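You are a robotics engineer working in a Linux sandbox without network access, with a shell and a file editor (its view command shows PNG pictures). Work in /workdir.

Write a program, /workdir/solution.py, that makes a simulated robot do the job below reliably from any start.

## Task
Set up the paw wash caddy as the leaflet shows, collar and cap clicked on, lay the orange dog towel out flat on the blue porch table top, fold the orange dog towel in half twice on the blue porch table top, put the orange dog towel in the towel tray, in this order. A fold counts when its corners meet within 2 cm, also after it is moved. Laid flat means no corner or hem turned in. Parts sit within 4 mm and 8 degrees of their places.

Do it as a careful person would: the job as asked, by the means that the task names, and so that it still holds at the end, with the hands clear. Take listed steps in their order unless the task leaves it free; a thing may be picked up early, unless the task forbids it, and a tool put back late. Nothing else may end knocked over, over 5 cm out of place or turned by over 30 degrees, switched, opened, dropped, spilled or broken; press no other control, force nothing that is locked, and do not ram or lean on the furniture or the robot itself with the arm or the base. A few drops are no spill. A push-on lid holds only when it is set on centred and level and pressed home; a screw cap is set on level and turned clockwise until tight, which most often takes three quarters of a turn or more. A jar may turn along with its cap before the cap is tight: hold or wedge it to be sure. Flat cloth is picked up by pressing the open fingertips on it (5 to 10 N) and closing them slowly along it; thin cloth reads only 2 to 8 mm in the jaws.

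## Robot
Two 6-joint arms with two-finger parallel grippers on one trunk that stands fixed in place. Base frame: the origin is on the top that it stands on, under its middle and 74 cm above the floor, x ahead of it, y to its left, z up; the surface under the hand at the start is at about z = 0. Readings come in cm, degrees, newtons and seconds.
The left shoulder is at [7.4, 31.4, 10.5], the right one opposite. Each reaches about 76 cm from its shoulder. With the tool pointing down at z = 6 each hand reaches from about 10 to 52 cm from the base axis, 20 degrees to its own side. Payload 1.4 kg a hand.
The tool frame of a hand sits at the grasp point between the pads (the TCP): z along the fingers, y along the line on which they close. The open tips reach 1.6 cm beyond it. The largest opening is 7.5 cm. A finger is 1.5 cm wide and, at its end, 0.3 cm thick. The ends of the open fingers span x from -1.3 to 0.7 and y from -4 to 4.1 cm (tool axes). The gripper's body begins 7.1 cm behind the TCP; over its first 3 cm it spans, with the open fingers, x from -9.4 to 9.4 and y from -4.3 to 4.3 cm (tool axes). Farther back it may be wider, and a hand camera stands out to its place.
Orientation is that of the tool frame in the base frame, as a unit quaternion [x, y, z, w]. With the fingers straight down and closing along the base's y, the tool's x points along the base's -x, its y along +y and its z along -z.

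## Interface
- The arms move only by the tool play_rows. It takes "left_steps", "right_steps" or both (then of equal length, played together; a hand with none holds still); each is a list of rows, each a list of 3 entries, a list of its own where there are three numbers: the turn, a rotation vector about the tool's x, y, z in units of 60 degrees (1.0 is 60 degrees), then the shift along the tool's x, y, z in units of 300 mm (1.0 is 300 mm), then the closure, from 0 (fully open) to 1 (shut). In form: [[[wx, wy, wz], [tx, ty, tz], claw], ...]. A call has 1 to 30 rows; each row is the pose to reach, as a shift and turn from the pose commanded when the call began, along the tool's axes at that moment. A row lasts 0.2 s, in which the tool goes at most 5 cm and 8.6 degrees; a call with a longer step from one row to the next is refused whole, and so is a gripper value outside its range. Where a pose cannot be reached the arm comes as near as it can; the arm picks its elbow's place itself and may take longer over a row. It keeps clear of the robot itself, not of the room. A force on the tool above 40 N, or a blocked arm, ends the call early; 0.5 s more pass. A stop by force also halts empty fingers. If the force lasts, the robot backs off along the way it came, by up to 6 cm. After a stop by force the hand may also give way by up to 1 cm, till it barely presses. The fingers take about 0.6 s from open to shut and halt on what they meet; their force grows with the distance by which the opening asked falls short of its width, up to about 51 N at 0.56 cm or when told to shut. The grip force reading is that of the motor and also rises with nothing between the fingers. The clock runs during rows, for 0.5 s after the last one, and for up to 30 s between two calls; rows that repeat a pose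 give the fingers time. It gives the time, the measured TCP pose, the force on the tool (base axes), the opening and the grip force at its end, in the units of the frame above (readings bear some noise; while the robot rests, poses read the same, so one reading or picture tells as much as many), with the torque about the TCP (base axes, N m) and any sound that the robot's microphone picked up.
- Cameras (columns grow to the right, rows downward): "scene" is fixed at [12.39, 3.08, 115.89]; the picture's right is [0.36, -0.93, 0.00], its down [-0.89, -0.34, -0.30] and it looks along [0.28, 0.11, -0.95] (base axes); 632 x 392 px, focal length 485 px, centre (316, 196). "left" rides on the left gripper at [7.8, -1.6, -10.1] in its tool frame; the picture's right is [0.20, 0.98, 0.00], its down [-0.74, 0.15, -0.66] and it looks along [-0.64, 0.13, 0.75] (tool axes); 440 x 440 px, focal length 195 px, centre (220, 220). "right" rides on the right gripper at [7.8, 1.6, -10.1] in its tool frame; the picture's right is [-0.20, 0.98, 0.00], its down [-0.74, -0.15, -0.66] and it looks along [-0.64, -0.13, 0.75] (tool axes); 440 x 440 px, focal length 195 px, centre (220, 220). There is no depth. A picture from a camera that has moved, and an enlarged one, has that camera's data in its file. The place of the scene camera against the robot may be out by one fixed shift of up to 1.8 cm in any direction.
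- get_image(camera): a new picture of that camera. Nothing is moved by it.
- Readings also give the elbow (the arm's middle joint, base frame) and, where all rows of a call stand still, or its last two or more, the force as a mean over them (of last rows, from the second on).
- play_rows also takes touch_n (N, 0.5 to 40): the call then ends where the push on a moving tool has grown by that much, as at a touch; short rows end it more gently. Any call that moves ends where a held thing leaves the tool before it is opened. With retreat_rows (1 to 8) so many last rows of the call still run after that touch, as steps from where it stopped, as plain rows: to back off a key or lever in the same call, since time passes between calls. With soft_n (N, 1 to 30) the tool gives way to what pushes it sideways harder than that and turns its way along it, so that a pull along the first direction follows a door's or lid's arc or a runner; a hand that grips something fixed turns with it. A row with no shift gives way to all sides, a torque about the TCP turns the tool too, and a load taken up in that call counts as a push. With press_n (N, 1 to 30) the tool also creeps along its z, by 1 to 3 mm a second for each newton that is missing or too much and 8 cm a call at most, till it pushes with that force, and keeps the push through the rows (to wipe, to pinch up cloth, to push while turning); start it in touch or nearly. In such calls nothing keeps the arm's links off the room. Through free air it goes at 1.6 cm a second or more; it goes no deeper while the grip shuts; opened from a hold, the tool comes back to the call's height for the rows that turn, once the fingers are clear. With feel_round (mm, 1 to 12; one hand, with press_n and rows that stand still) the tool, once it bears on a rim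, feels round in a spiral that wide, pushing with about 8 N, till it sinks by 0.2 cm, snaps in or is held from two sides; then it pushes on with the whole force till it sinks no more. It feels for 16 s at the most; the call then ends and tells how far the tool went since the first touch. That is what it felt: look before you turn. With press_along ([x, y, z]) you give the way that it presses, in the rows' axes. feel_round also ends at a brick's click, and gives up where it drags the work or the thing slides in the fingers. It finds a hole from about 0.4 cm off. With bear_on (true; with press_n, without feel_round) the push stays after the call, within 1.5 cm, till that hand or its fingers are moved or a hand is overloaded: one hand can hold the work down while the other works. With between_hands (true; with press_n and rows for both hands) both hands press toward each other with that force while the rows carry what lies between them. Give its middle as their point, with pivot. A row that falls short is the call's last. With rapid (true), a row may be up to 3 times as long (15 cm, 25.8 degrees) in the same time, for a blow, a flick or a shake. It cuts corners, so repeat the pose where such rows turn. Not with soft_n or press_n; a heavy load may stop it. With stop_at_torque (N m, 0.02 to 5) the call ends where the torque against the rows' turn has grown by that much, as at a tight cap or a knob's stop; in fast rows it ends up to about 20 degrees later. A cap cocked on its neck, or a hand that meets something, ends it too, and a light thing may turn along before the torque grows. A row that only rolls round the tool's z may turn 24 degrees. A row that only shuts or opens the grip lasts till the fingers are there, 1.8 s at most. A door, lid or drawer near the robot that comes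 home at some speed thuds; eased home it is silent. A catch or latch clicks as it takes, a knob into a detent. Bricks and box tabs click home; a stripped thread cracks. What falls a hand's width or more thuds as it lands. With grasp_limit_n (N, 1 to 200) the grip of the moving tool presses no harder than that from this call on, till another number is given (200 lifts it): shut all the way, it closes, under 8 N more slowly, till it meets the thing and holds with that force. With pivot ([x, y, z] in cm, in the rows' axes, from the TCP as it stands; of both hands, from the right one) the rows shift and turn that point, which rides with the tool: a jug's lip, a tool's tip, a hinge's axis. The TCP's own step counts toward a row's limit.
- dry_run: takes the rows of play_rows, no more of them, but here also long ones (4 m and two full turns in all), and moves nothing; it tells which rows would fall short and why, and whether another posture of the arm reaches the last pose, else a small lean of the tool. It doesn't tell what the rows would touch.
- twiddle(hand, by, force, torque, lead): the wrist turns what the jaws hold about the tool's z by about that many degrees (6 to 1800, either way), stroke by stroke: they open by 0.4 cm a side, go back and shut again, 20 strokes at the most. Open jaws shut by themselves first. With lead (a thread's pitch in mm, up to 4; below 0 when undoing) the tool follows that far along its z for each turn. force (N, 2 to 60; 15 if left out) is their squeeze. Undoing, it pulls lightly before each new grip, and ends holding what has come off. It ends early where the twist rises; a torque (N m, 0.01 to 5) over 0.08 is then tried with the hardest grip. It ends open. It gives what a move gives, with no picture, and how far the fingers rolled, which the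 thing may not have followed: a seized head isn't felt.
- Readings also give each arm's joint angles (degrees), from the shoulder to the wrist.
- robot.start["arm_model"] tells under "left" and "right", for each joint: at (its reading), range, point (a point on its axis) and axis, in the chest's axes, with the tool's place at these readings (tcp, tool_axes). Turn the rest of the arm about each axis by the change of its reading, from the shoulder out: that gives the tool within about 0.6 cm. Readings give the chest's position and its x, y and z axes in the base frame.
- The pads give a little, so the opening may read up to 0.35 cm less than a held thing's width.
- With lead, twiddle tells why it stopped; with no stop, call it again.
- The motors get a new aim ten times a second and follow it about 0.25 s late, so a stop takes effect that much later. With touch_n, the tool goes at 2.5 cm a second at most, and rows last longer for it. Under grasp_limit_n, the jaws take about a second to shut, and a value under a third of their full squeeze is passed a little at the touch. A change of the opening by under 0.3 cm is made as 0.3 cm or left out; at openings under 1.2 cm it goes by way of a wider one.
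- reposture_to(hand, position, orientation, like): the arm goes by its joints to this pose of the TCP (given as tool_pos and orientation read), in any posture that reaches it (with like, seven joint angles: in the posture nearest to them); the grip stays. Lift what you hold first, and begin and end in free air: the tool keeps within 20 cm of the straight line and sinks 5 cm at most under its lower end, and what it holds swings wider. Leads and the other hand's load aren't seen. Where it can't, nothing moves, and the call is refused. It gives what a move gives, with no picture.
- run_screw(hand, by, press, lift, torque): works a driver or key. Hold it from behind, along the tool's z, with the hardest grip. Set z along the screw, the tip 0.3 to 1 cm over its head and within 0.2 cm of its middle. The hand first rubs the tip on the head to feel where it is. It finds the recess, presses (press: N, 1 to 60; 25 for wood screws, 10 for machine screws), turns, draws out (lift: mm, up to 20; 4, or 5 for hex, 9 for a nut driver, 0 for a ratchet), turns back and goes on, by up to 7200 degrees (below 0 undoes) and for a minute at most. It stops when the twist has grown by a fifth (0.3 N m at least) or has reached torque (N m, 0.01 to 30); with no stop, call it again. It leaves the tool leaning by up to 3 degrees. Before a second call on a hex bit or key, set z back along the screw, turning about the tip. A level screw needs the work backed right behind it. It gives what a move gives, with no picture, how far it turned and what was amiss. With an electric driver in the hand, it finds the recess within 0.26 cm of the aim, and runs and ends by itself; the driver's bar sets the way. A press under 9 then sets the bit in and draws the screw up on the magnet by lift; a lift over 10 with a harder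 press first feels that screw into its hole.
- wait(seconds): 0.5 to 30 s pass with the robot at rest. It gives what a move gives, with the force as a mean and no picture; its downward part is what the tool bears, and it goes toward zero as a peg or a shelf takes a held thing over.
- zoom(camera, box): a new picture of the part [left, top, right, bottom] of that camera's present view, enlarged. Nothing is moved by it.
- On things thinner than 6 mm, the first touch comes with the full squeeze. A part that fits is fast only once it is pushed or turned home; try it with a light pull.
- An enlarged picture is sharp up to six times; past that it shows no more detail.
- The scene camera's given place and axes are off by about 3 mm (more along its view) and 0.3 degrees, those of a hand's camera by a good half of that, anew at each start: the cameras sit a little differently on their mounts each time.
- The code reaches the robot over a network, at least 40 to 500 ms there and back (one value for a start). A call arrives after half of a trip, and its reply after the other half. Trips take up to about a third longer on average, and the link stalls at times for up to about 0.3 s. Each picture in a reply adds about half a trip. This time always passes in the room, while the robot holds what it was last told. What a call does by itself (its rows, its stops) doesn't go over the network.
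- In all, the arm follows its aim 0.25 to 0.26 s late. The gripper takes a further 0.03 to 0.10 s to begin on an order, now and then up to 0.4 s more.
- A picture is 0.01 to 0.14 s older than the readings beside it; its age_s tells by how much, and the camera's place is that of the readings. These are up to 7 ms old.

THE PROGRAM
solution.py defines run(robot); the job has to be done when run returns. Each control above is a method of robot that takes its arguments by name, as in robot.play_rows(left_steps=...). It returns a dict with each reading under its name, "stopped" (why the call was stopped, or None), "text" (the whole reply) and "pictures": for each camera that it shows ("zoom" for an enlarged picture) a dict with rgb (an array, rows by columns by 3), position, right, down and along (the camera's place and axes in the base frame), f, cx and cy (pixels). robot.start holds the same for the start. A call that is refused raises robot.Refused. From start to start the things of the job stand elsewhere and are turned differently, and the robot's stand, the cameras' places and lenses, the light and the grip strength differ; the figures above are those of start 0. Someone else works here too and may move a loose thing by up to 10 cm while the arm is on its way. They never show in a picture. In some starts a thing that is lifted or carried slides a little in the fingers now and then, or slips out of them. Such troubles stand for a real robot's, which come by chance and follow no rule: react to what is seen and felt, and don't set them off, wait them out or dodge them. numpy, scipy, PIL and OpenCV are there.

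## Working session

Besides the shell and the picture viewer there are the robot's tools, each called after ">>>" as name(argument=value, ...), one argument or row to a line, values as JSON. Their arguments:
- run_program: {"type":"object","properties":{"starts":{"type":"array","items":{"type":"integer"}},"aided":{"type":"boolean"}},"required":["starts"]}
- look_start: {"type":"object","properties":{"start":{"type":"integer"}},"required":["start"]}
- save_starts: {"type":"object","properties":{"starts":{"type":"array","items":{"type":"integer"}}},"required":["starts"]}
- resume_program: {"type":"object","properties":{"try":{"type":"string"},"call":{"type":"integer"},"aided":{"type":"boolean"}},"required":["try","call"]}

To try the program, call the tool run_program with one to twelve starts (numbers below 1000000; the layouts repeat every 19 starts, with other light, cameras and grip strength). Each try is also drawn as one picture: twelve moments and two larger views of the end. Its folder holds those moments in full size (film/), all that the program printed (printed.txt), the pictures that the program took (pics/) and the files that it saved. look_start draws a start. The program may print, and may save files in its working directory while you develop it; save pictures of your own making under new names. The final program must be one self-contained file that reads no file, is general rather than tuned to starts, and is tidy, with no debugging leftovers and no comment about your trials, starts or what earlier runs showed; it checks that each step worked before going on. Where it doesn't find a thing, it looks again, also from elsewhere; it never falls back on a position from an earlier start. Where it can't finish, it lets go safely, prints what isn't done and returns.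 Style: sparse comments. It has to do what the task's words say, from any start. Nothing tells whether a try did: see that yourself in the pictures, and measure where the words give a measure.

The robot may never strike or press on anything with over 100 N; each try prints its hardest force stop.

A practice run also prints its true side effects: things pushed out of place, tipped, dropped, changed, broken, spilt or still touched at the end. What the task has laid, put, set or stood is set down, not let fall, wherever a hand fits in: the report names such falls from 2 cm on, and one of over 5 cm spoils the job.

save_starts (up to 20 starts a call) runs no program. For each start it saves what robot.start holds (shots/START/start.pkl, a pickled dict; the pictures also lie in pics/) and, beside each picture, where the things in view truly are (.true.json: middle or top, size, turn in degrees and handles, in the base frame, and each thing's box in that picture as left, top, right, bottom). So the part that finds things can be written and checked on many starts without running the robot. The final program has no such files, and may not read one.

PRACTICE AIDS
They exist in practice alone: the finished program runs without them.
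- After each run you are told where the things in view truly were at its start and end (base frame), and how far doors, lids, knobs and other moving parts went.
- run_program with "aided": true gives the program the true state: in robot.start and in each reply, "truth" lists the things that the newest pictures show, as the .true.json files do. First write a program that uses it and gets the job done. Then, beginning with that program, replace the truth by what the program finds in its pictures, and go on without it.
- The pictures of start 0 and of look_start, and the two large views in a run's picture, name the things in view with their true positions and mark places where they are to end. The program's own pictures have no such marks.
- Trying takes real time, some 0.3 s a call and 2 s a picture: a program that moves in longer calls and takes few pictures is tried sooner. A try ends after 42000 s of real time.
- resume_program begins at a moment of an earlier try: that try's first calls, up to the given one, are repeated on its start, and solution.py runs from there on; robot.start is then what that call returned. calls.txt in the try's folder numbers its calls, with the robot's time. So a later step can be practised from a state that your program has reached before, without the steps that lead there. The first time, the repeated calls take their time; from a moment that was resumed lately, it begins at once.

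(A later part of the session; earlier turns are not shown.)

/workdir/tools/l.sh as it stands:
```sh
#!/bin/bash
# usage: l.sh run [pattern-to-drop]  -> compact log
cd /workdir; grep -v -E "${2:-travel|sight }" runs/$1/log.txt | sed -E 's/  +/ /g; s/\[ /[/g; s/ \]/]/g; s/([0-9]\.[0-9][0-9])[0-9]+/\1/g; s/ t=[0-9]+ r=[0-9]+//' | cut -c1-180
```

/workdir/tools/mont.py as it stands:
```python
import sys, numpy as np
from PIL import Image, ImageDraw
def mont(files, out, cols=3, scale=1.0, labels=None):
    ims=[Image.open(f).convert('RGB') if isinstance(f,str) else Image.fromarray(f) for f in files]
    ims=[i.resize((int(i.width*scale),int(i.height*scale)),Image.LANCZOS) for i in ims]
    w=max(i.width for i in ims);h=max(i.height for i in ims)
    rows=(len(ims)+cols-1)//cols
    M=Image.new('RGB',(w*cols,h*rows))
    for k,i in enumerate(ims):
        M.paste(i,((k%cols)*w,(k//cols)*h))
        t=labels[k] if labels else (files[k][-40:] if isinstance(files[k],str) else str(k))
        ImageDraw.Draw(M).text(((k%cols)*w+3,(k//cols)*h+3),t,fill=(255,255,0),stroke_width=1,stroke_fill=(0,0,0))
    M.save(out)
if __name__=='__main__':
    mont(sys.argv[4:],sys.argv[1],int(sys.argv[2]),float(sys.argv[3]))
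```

View /workdir/v/a.png

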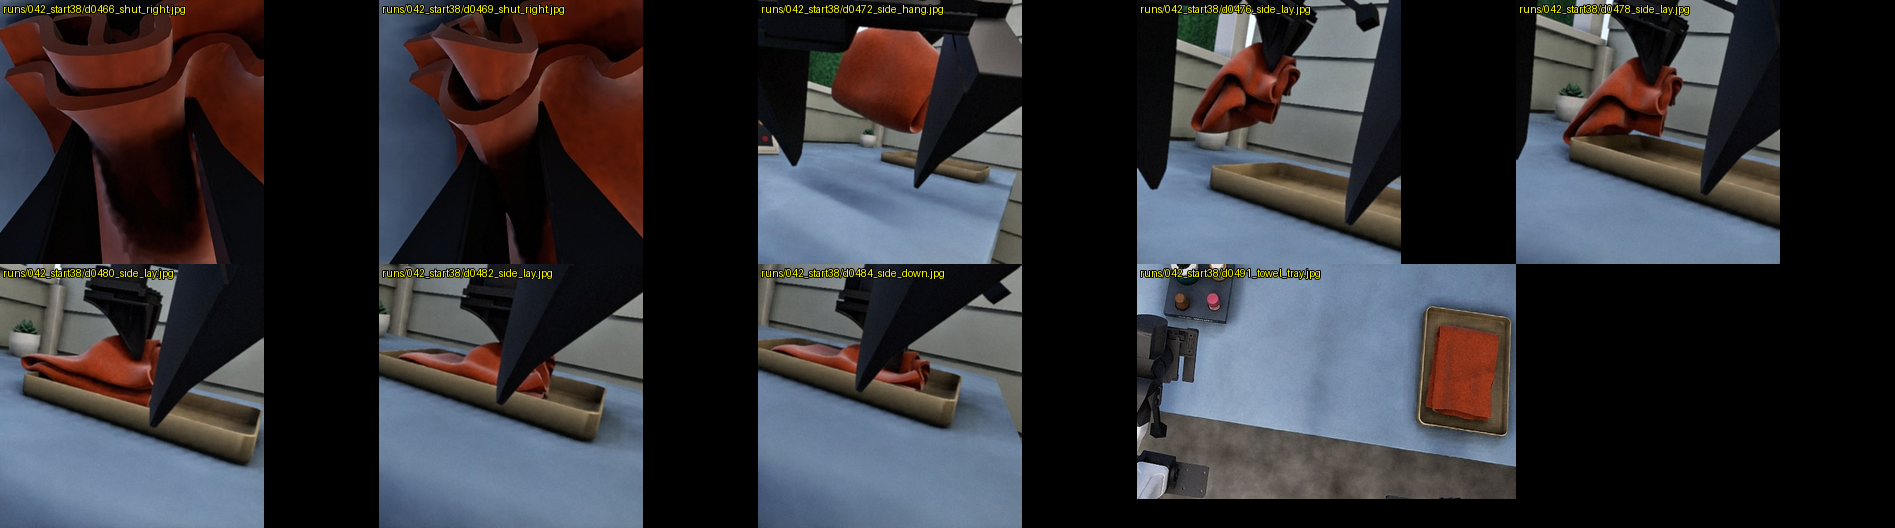

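```bash
cd /workdir; for s in 41 43 44 46; do echo == $s; tools/l.sh 038_start$s | sed -n '/edge /,$p' | grep -E "edge|\] towel|pair|FAILED|grip|reply" | sed -E "s/reply play_rows None \{'(left|right) hand out of reach, approached as far as the arm can'/\1/" | head -32; done
```

```text
== 41
[368] edge 19.25 [21.75 -0.72 0.]
[372] towel [[47.9, -4.6, 0.3], [57.4, 1.2, 0.3], [49.7, -1.9, 4.3], [31.8, -15.3, 1.2]] open 0.28 top 6.5
[372] pair 4.1 [55.15 7.45 0.] [31.6 -14.45 0.] 32.15 toward
[379] grip 0.74 0.69
[391] towel [[42.8, 9.7, 0.3], [31.6, 12.5, 1.8], [30.2, -1.3, 0.3], [24.8, -21.1, 0.6]] open 0.41 top 5.4
[391] pair 6.8 [24.7 -20. 0.] [27.7 21.4 0.] 41.50 toward
[398] grip 0.39 0.67
[410] towel [[38.4, 13.7, 0.3], [28.5, 25.1, 1.1], [35.2, -8.7, 0.3], [24.9, -20.3, 0.3]] open 0.4 top 4.1
[410] pair 5.3 [22.15 25.75 0.] [19.75 -13.55 0.] 39.37 toward
[417] grip 0.64 0.71
[428] towel [[37.6, 11.2, 0.3], [27.6, 21.7, 0.7], [36.6, -11.6, 0.3], [27.3, -24.1, 0.3]] open 0.39 top 3.6
[428] pair 5.5 [27.25 -23.3 0.] [20.8 20.95 0.] 44.71 toward
[435] grip 0.71 0.39
[446] towel [[39.2, 19.6, 0.3], [29.4, 26.6, 1.8], [38.9, -5.8, 0.3], [28.5, -19.2, 0.3]] open 0.49 top 4.2
[446] pair 6.7 [28. -18.35 0.] [38.65 20.5 0.] 40.28 outward
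[453] grip 0.44 0.39
[454] FAILED the right hand cannot reach [17. -20. 31.]
[471] towel [[28.6, -13.6, -73.6], [18.3, -19.1, -73.7], [12.6, -23.8, -73.0], [4.7, -15.8, -73.7]] open 0.24 top -66.7
== 43
[311] edge 14.25 [18. -1.23 0.]
[315] towel [[44.5, -2.1, 0.6], [53.6, 2.4, 0.3], [45.4, -0.1, 3.0], [29.4, -13.2, 1.2]] open 0.28 top 6.6
[315] pair 4.1 [50.65 9.7 0.] [29.2 -12.95 0.] 31.19 toward
[322] grip 0.3 0.65
[335] towel [[43.5, 5.9, 0.7], [24.2, 25.8, 0.3], [23.6, 1.9, 1.6], [20.9, -21.2, 0.6]] open 0.58 top 4.7
[335] pair 5.4 [23.65 26.05 0.] [20.05 -20.75 0.] 46.93 toward
[342] grip 0.46 0.42
[352] towel [[40.0, 10.4, 0.7], [19.3, 28.2, 0.5], [40.5, -2.1, 0.3], [20.0, -20.4, 0.3]] open 0.64 top 3.0
[352] pair 4.9 [39.7 -1.7 0.] [18.85 28.6 0.] 36.78 outward
[359] grip 0.46 0.42
[359] FAILED the left hand cannot reach [18. 22. 26.]
[368] towel [[39.3, 8.5, 0.7], [21.8, 24.8, 3.0], [22.4, -11.4, 2.7], [13.5, -17.3, -0.6]] open 0.5 top 4.0
[368] pair 5.4 [12.7 -17. 0.] [38.65 8.95 0.] 36.69 outward
[375] grip 0.42 0.42
[375] FAILED the right hand cannot reach [14. -17. 28.]
[384] towel [[26.0, 8.7, 2.0], [21.3, 25.4, 2.8], [27.3, -9.9, 3.3], [19.9, -19.3, 0.3]] open 0.37 top 4.5
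[384] pair 4.2 [19.15 -18.8 0.] [25.9 20.65 0.] 40.02 toward
[391] grip 0.65 0.42
[402] towel [[14.5, 11.0, 4.6], [14.2, 26.7, 2.2], [32.6, -6.0, 0.4], [18.8, -20.0, 0.3]] open 0.43 top 4.6
[402] pair 5.0 [33.7 -2.9 0.] [13.3 27.4 0.] 36.52 outward
[409] grip 0.0 0.42
[411] left: "row 3 (row 3: the arm would meet the robot's body; short by 0.7 cm and 3.0 degrees)"}
[411] FAILED a hand was stopped: out of reach
== 44
[303] edge 19.75 [22.25 -1.77 0.]
[307] towel [[48.7, -1.5, 0.3], [53.8, 6.9, 0.3], [49.3, 1.4, 2.0], [39.4, -17.4, 0.4]] open 0.28 top 6.6
[307] pair 3.9 [39.4 -17.6 0.] [50.65 10.45 0.] 30.22 toward
[314] grip 0.96 0.41
[326] towel [[38.8, 13.1, 0.3], [27.8, 15.5, 1.9], [42.1, -2.7, 0.3], [21.8, -20.9, 0.3]] open 0.52 top 5.0
[326] pair 5.5 [38.5 12.85 0.] [21.4 -20.9 0.] 37.83 toward
[333] grip 0.43 0.41
[343] towel [[26.5, 18.0, 1.3], [44.2, 14.8, 0.3], [34.2, 2.4, 1.8], [22.9, -20.7, 0.3]] open 0.41 top 4.1
[343] pair 7.0 [43.75 14.95 0.] [22.3 -20.75 0.] 41.64 outward
[350] grip 0.55 0.43
[351] FAILED the right hand cannot reach [18. -21. 31.]
[368] towel [[17.2, -29.2, -71.8], [24.3, -16.8, -73.7], [26.2, -25.6, -71.5], [2.7, -22.4, -72.0]] open 0.2 top -66.8
== 46
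[324] edge 19.5 [22. -0.99 0.]
[328] towel [[45.6, -6.3, 0.3], [50.5, 3.1, 0.3], [45.6, -3.2, 4.6], [35.5, -21.3, 1.9]] open 0.26 top 6.5
[328] pair 3.7 [50.2 3.7 0.] [35.2 -20.75 0.] 28.68 toward
[335] grip 1.06 0.88
[347] towel [[38.4, 12.3, 0.3], [27.0, 17.1, 1.3], [41.0, -4.6, 0.3], [21.7, -21.3, 0.3]] open 0.5 top 5.7
[347] pair 5.9 [26.5 17.8 0.] [21.4 -20.75 0.] 38.88 toward
[354] grip 1.06 0.42
[365] towel [[41.0, 12.8, 0.3], [17.6, 22.4, -2.7], [42.3, -0.5, 0.3], [22.6, -19.3, 0.4]] open 0.55 top 4.1
[365] pair 5.4 [22.45 -18.65 0.] [17.05 22.6 0.] 41.60 toward
[372] grip 0.0 0.42
[374] FAILED the fingers missed the towel
[378] towel [[40.8, 12.6, 0.3], [18.4, 22.7, -3.1], [41.9, -0.5, 0.3], [22.7, -19.6, 0.4]] open 0.57 top 3.4
[378] pair 5.2 [17.8 22.75 0.] [22.6 -19.1 0.] 42.12 toward
[385] grip 0.36 0.42
[397] towel [[43.1, 11.2, 0.3], [20.3, 25.0, 0.3], [45.2, -3.3, 0.3], [24.0, -20.9, 0.5]] open 0.63 top 3.3
[397] pair 5.3 [44.8 -2.6 0.] [20.05 25.45 0.] 37.40 outward
[404] grip 0.46 0.13
[405] reply play_rows stopped in row 3 (right hand): the held thing left the tool; the commanded pose is now the measured one {'stopped in row 3 (right hand)': 'the held thing left
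[405] FAILED the towel slipped out of the fingers
[415] towel [[42.9, 11.8, 0.3], [19.8, 21.7, 0.4], [46.5, -3.2, 0.3], [25.3, -20.3, 0.5]] open 0.62 top 5.3
[415] pair 4.8 [25.15 -19.7 0.] [19.75 22.45 0.] 42.49 toward
[422] grip 0.64 0.41
[434] towel [[43.2, 10.8, 0.3], [24.0, 30.2, 1.1], [44.4, -2.2, 0.3], [23.4, -19.3, 0.4]] open 0.62 top 2.4
[434] pair 5.1 [44.05 -1.55 0.] [23.8 30.85 0.] 38.20 outward
[441] grip 0.48 0.38
[443] FAILED the right hand cannot reach [18. -21. 31.]
[457] towel [[16.6, -19.8, -73.7], [26.8, -6.2, -73.7], [13.1, -10.8, -71.9], [10.0, -36.7, -73.2]] open 0.32 top -67.4
[457] pair 2.8 [19.3 -2.6 0.] [10. -20.45 0.] 20.12 None
[457] pair 2.2 [16.3 -17.45 0.] [19.3 -2.6 0.] 15.14 None
[457] pair 2.0 [19.15 -8. 0.] [10. -20.45 0.] 15.45 None
[457] pair 2.0 [11.05 -4.25 0.] [10. -20.45 0.] 16.23 None
[457] pair 1.7 [16.3 -17.45 0.] [11.05 -4.25 0.] 14.20 None
```

```bash
cd /workdir && for s in 47 45; do tools/l.sh 038_start$s | sed -n '/flat?/,$p' | grep -E "corner (left|right)|TOWEL down|placed|flat\?" | grep -v -E "^\[(49[2-9]|50|60[7-9]|61|42[8-9]|43)" | cut -c1-120; done; python3 tools/mont.py v/a.png 4 0.8 runs/038_start47/d0484*corner* runs/038_start47/d0599*corner* runs/038_start45/d0420*corner* runs/038_start38/d0436*corner*
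```

```text
[447] flat? [[23.4, 20.1], [50.1, 19.2], [49.6, -22.0], [23.3, -21.4]] [-0.99 -0.55 -0.22 0.12] 0.21 0.65 1.00
[451] corner left [23.4 20.11] [-0.28 0.31] tip [24.06 17.72 1.76]
[453] corner right [23.32 -21.41] [-0.07 -0.08] tip [24. -19.08 1.81]
[462] corner left [39.15 19.46] [1.69 -0.15] tip [22.95 17.39 13.44]
[463] corner right [38.85 -21.94] [1.72 -0.65] tip [22.76 -19.57 12.9]
[465] corner left [40.84 19.3] [-0.99 -0.32] tip [35.42 15.85 8.71]
[466] corner right [40.57 -22.59] [1.17 0.01] tip [35.06 -21.23 8.8]
[468] corner left [39.86 18.99] [-0.24 0.14] tip [37.65 15.44 3.74]
[469] corner right [41.74 -22.58] [-0.5 0.02] tip [39.54 -21.25 3.87]
[470] placed [0.04 0.25 -0.58] [-0.31 -0.06 -0.57]
[471] placed [-0.06 0.19 -0.47] [-0.33 0. -0.41]
[473] TOWEL down [[37.2, 17.2, 2.1], [40.5, 18.5, 0.4], [40.9, -22.7, 0.6], [39.2, -23.5, 2.1]] top 3.4
[484] corner left [42.44 19.] [0.91 -0.27] tip [37.29 18.25 6.05]
[510] flat? [[29.7, 16.3], [43.6, 16.1], [44.0, -5.1], [28.1, -4.7]] [-13.4 -11.46 -20.36 -20.24] 1.68 1.38 0.27
[565] flat? [[23.9, 20.0], [50.5, 19.1], [49.8, -20.7], [23.7, -21.4]] [-1.12 -0.74 -1.56 0.01] 0.27 0.69 0.98
[569] corner left [23.93 19.98] [-0.38 0.1] tip [24.53 17.48 1.74]
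[570] corner right [23.67 -21.43] [-0.23 -0.21] tip [24.08 -19.2 1.86]
[579] corner left [39.22 19.4] [0.51 0.52] tip [23.13 17.45 13.36]
[580] corner right [38.78 -22.] [1.16 0.78] tip [22.62 -19.8 13.1]
[582] corner left [39.73 19.92] [-0.15 0.24] tip [34.08 16.9 8.63]
[583] corner right [39.94 -21.22] [0.1 0.25] tip [34.25 -20.01 8.7]
[585] corner left [39.58 20.16] [-0.2 -0.06] tip [37.34 16.88 3.8]
[586] corner right [40.03 -20.97] [-0.36 0.09] tip [37.77 -19.87 3.72]
[587] placed [-0.1 0.09 -0.16] [-0.14 -0.03 -0.69]
[589] TOWEL down [[39.7, -20.7, 0.3], [37.5, -22.0, 2.2], [37.1, 18.7, 1.5], [38.6, 19.4, 0.5]] top 2.6
[599] corner left [39.54 20.25] [0.72 -0.03] tip [34.64 19.31 6.25]
[632] TOWEL down [[31.6, -39.2, 0.7], [31.3, -40.6, 1.2], [30.1, -39.3, 2.0], [31.6, -39.5, 3.2]] top 5.4
[384] flat? [[23.5, 20.9], [49.9, 20.9], [49.4, -20.7], [23.0, -20.6]] [-0.89 -0.85 0.12 0.15] 0.26 0.54 1.00
[388] corner left [23.45 20.91] [-0.12 -0.1] tip [24.09 18.42 1.82]
[390] corner right [22.99 -20.6] [-0.31 -0.31] tip [23.57 -18.26 1.78]
[399] corner left [38.99 19.76] [1.26 1.15] tip [22.84 17.78 12.97]
[400] corner right [38.51 -21.64] [1.79 0.45] tip [22.36 -19.5 13.05]
[402] corner left [40.25 20.91] [0. -0.15] tip [34.62 17.52 8.76]
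[403] corner right [40.3 -21.19] [0.12 0.18] tip [34.5 -20.13 8.52]
[405] corner left [40.25 20.76] [-0.41 -0.03] tip [37.85 17.3 3.85]
[406] corner right [40.42 -21.01] [-0.19 0.16] tip [38.39 -19.9 3.91]
[407] placed [-0.02 0.1 -0.57] [-0.33 0.03 -0.62]
[408] placed [-0.05 0.12 -0.55] [-0.43 -0.12 -0.39]
[410] TOWEL down [[40.0, 19.9, 0.7], [38.1, 18.4, 2.6], [38.9, -22.3, 1.6], [40.2, -21.6, 0.5]] top 2.6
[420] corner left [39.83 20.65] [-0.18 0.07] tip [34.61 19.9 6.23]
[453] TOWEL down [[32.9, -39.8, 2.1], [31.8, -39.8, 1.3], [32.3, -40.8, 0.9], [38.2, -32.2, 0.6]] top 5.7
```

View /workdir/v/a.png

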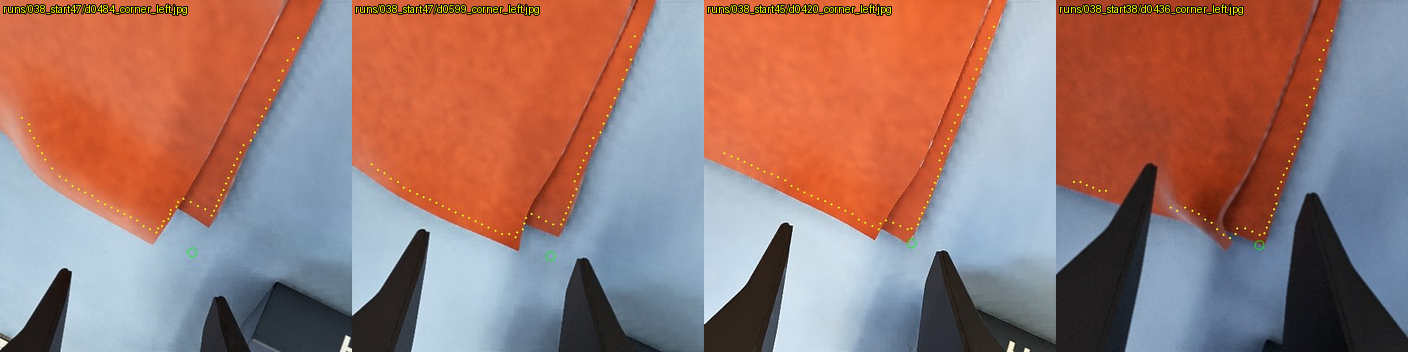

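```bash
cd /workdir && wc -l src/*.py && cat /tmp/exp.py && cat tools/build.py tools/ed.py tools/s.sh tools/l.sh
```

```text
   132 src/a_geom.py
   259 src/b_arm.py
    59 src/c_edges.py
   166 src/d_caddy.py
   154 src/dbg.py
   132 src/e_parts.py
   139 src/f_find.py
   130 src/g_towel.py
   244 src/m_job.py
   406 src/n_fit.py
   175 src/p_cloth.py
   151 src/q_spread.py
   217 src/r_fold.py
    17 src/s_run.py
  2381 total
P=dict(side2=0.5,mode='pleat',scoop4=(6.2,13,7.4),a3=3.5,b3=1.5,f3=9,hang=21,lay=[(19,18),(14,12.5),(8,7.5),(3,4.2)])
class X(Folder):
    def side(self,name):
        arm=self.right
        dbg_img('side_'+name, self.look(self.left, self.tip(arm) + grid((-11, 11), (-11, 11), 11) - [0, 0, self.tip(arm)[2] / 2], 3).rgb[::-1, ::-1])
    def stow(self, C):
        arm = self.right
        u, v = self.axes(C)
        self.travel(self.left, self.left.ik(hand_pose(vec(28, 24, 8), -60, 45)), 0.0)
        if P['mode']=='crease':
            depth, tilt, span = P['scoop4']
            edge = C[3] + P['a3'] * v
            R = [R for _, R in self.stances(arm, edge+3*u, -u, tilt, 0) if R[:, 0] @ v < 0][0]
            p = edge + depth * u
            self.hover({arm: (p, R, -u)}, span, 4)
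            self.pinch({arm: (p, R, -u)}, span, 4.0, 1.3)
            lateral=depth-SHORT/4
        else:
            span=7.4
            p = (C[2] + C[3]) / 2 + P['a3'] * v + P['b3'] * u
            R = [R for _, R in self.stances(arm, p, u, 0, 0) if R[:, 0] @ v < 0][0]
            self.hover({arm: (p + span / 2 * u, R, -u)}, span, 4)
            self.press_on({arm: tip_pose(p + 1.7 * UP, R)}, P['f3'])
            widths = np.r_[np.linspace(span, 0, 9)[1:], 0, 0]
            self.play({arm: [arm.aim] * 4}, {arm: 1 - widths[:4] / OPEN})
            self.snap('shut', [arm])
            self.play({arm: [arm.aim] * 6}, {arm: 1 - widths[4:] / OPEN})
            dbg('shut', self.tip(arm) - p, arm.opening, arm.force[2])
            self.play({arm: [arm.q + t * (arm.aim - arm.q) for t in (0.5, 0, 0)]})
            lateral=P['b3']
        self.snap('shut', [arm])
        dbg_state(self, 'shut', False)
        tray = self.place('tray')
        w = tray[:3, 0] * np.sign(tray[0, 0])
        swing = wrap(heading(w) - heading(v))
        far = about(UP, swing) @ u
        goal = tray[:3, 3] * [1, 1, 0] + (P['a3']-LONG/4) * w + lateral * far
        high = P['hang'] * UP
        self.lead_through({arm: [p + 4 * UP + v, p + high + 6 * v]}, {arm: R}, 1.5)
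        self.side('hang'); dbg_state(self, 'hang', False); dbg('opening', arm.opening)
        a, b = p + 6 * v, goal + 17 * w
        self.carry({arm: [self.leaning(arm, a + t * (b - a) + high, about(UP, t * swing) @ R) for t in (0.25, 0.5, 0.75, 1)]}, 2.0)
        R = about(UP, swing) @ R
        self.travel(self.left, self.left.ik(hand_pose(vec(34, -2, 9), -65, 45)), 0.0)
        for d, h in P['lay']:
            self.lead_through({arm: [goal + d * w + h * UP]}, {arm: R}, 1.2)
            self.side('lay'); dbg_state(self, 'lay', False)
        self.lead_through({arm: [goal + 2.0 * UP]}, {arm: R}, 1.0)
        self.side('down'); dbg_state(self, 'down', False)
        if P['mode']=='crease':
            self.let_go({arm: -far}, 6)
        else:
            self.press_on({arm: tip_pose(goal + 2.1 * UP, R)}, 4)
            widths = np.r_[np.linspace(1.5, span, 8), span]
            self.play({arm: [arm.aim] * len(widths)}, {arm: 1 - widths / OPEN})
            self.lead_through({arm: [self.tip(arm) + z * UP for z in (3, 9)]}, {arm: R}, 1.5)
def run(robot):
    w=dbg_auto(robot,X)
    C=w.see_towel(4).corners()
    w.stow(C)
    w.park(w.arms,TRAY_AREA); dbg_state(w,'tray')
import sys,glob,os
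os.chdir('/workdir')
final='final' in sys.argv
extra=[a for a in sys.argv[1:] if a.endswith('.py')]
files=sorted(glob.glob('src/[a-z]_*.py'))
if not final: files.insert(1,'src/dbg.py')
out=[]
for f in files+extra:
    t=open(f).read().strip('\n')
    if final: t='\n'.join(l for l in t.split('\n') if '#DBG' not in l)
    out.append(t)
src='\n\n\n'.join(out)+'\n'
compile(src,'solution.py','exec')
open('solution.py' if 'lib' not in sys.argv else 'tools/sol.py','w').write(src.replace("open('log.txt', 'w')","sys.stdout").replace('import pickle, os','import sys, pickle, os') if 'lib' in sys.argv else src)
print(len(src.split('\n')),'lines')
def sub(p,*pairs):
    p='/workdir/src/'+p
    s=open(p).read()
    for a,b in pairs:
        assert s.count(a)==1,(p,a,s.count(a))
        s=s.replace(a,b)
    open(p,'w').write(s)
def cut(p,start,end,new):
    p='/workdir/src/'+p
    s=open(p).read()
    assert s.count(start)==1,(start,s.count(start))
    a=s.index(start); b=s.index(end,a) if end else len(s)
    open(p,'w').write(s[:a]+new+s[b:])
#!/bin/bash
# usage: s.sh cols scale regex [run] -> compact log + montage of matching pictures
cd /workdir; R=${4:-$(ls runs | tail -1)}; echo $R; tools/l.sh $R; rm -f v/a.png; python3 tools/mont.py v/a.png $1 $2 $(ls runs/$R/d*.jpg | grep -E "$3")
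#!/bin/bash
# usage: l.sh run [pattern-to-drop]  -> compact log
cd /workdir; grep -v -E "${2:-travel|sight }" runs/$1/log.txt | sed -E 's/  +/ /g; s/\[ /[/g; s/ \]/]/g; s/([0-9]\.[0-9][0-9])[0-9]+/\1/g; s/ t=[0-9]+ r=[0-9]+//' | cut -c1-180
```

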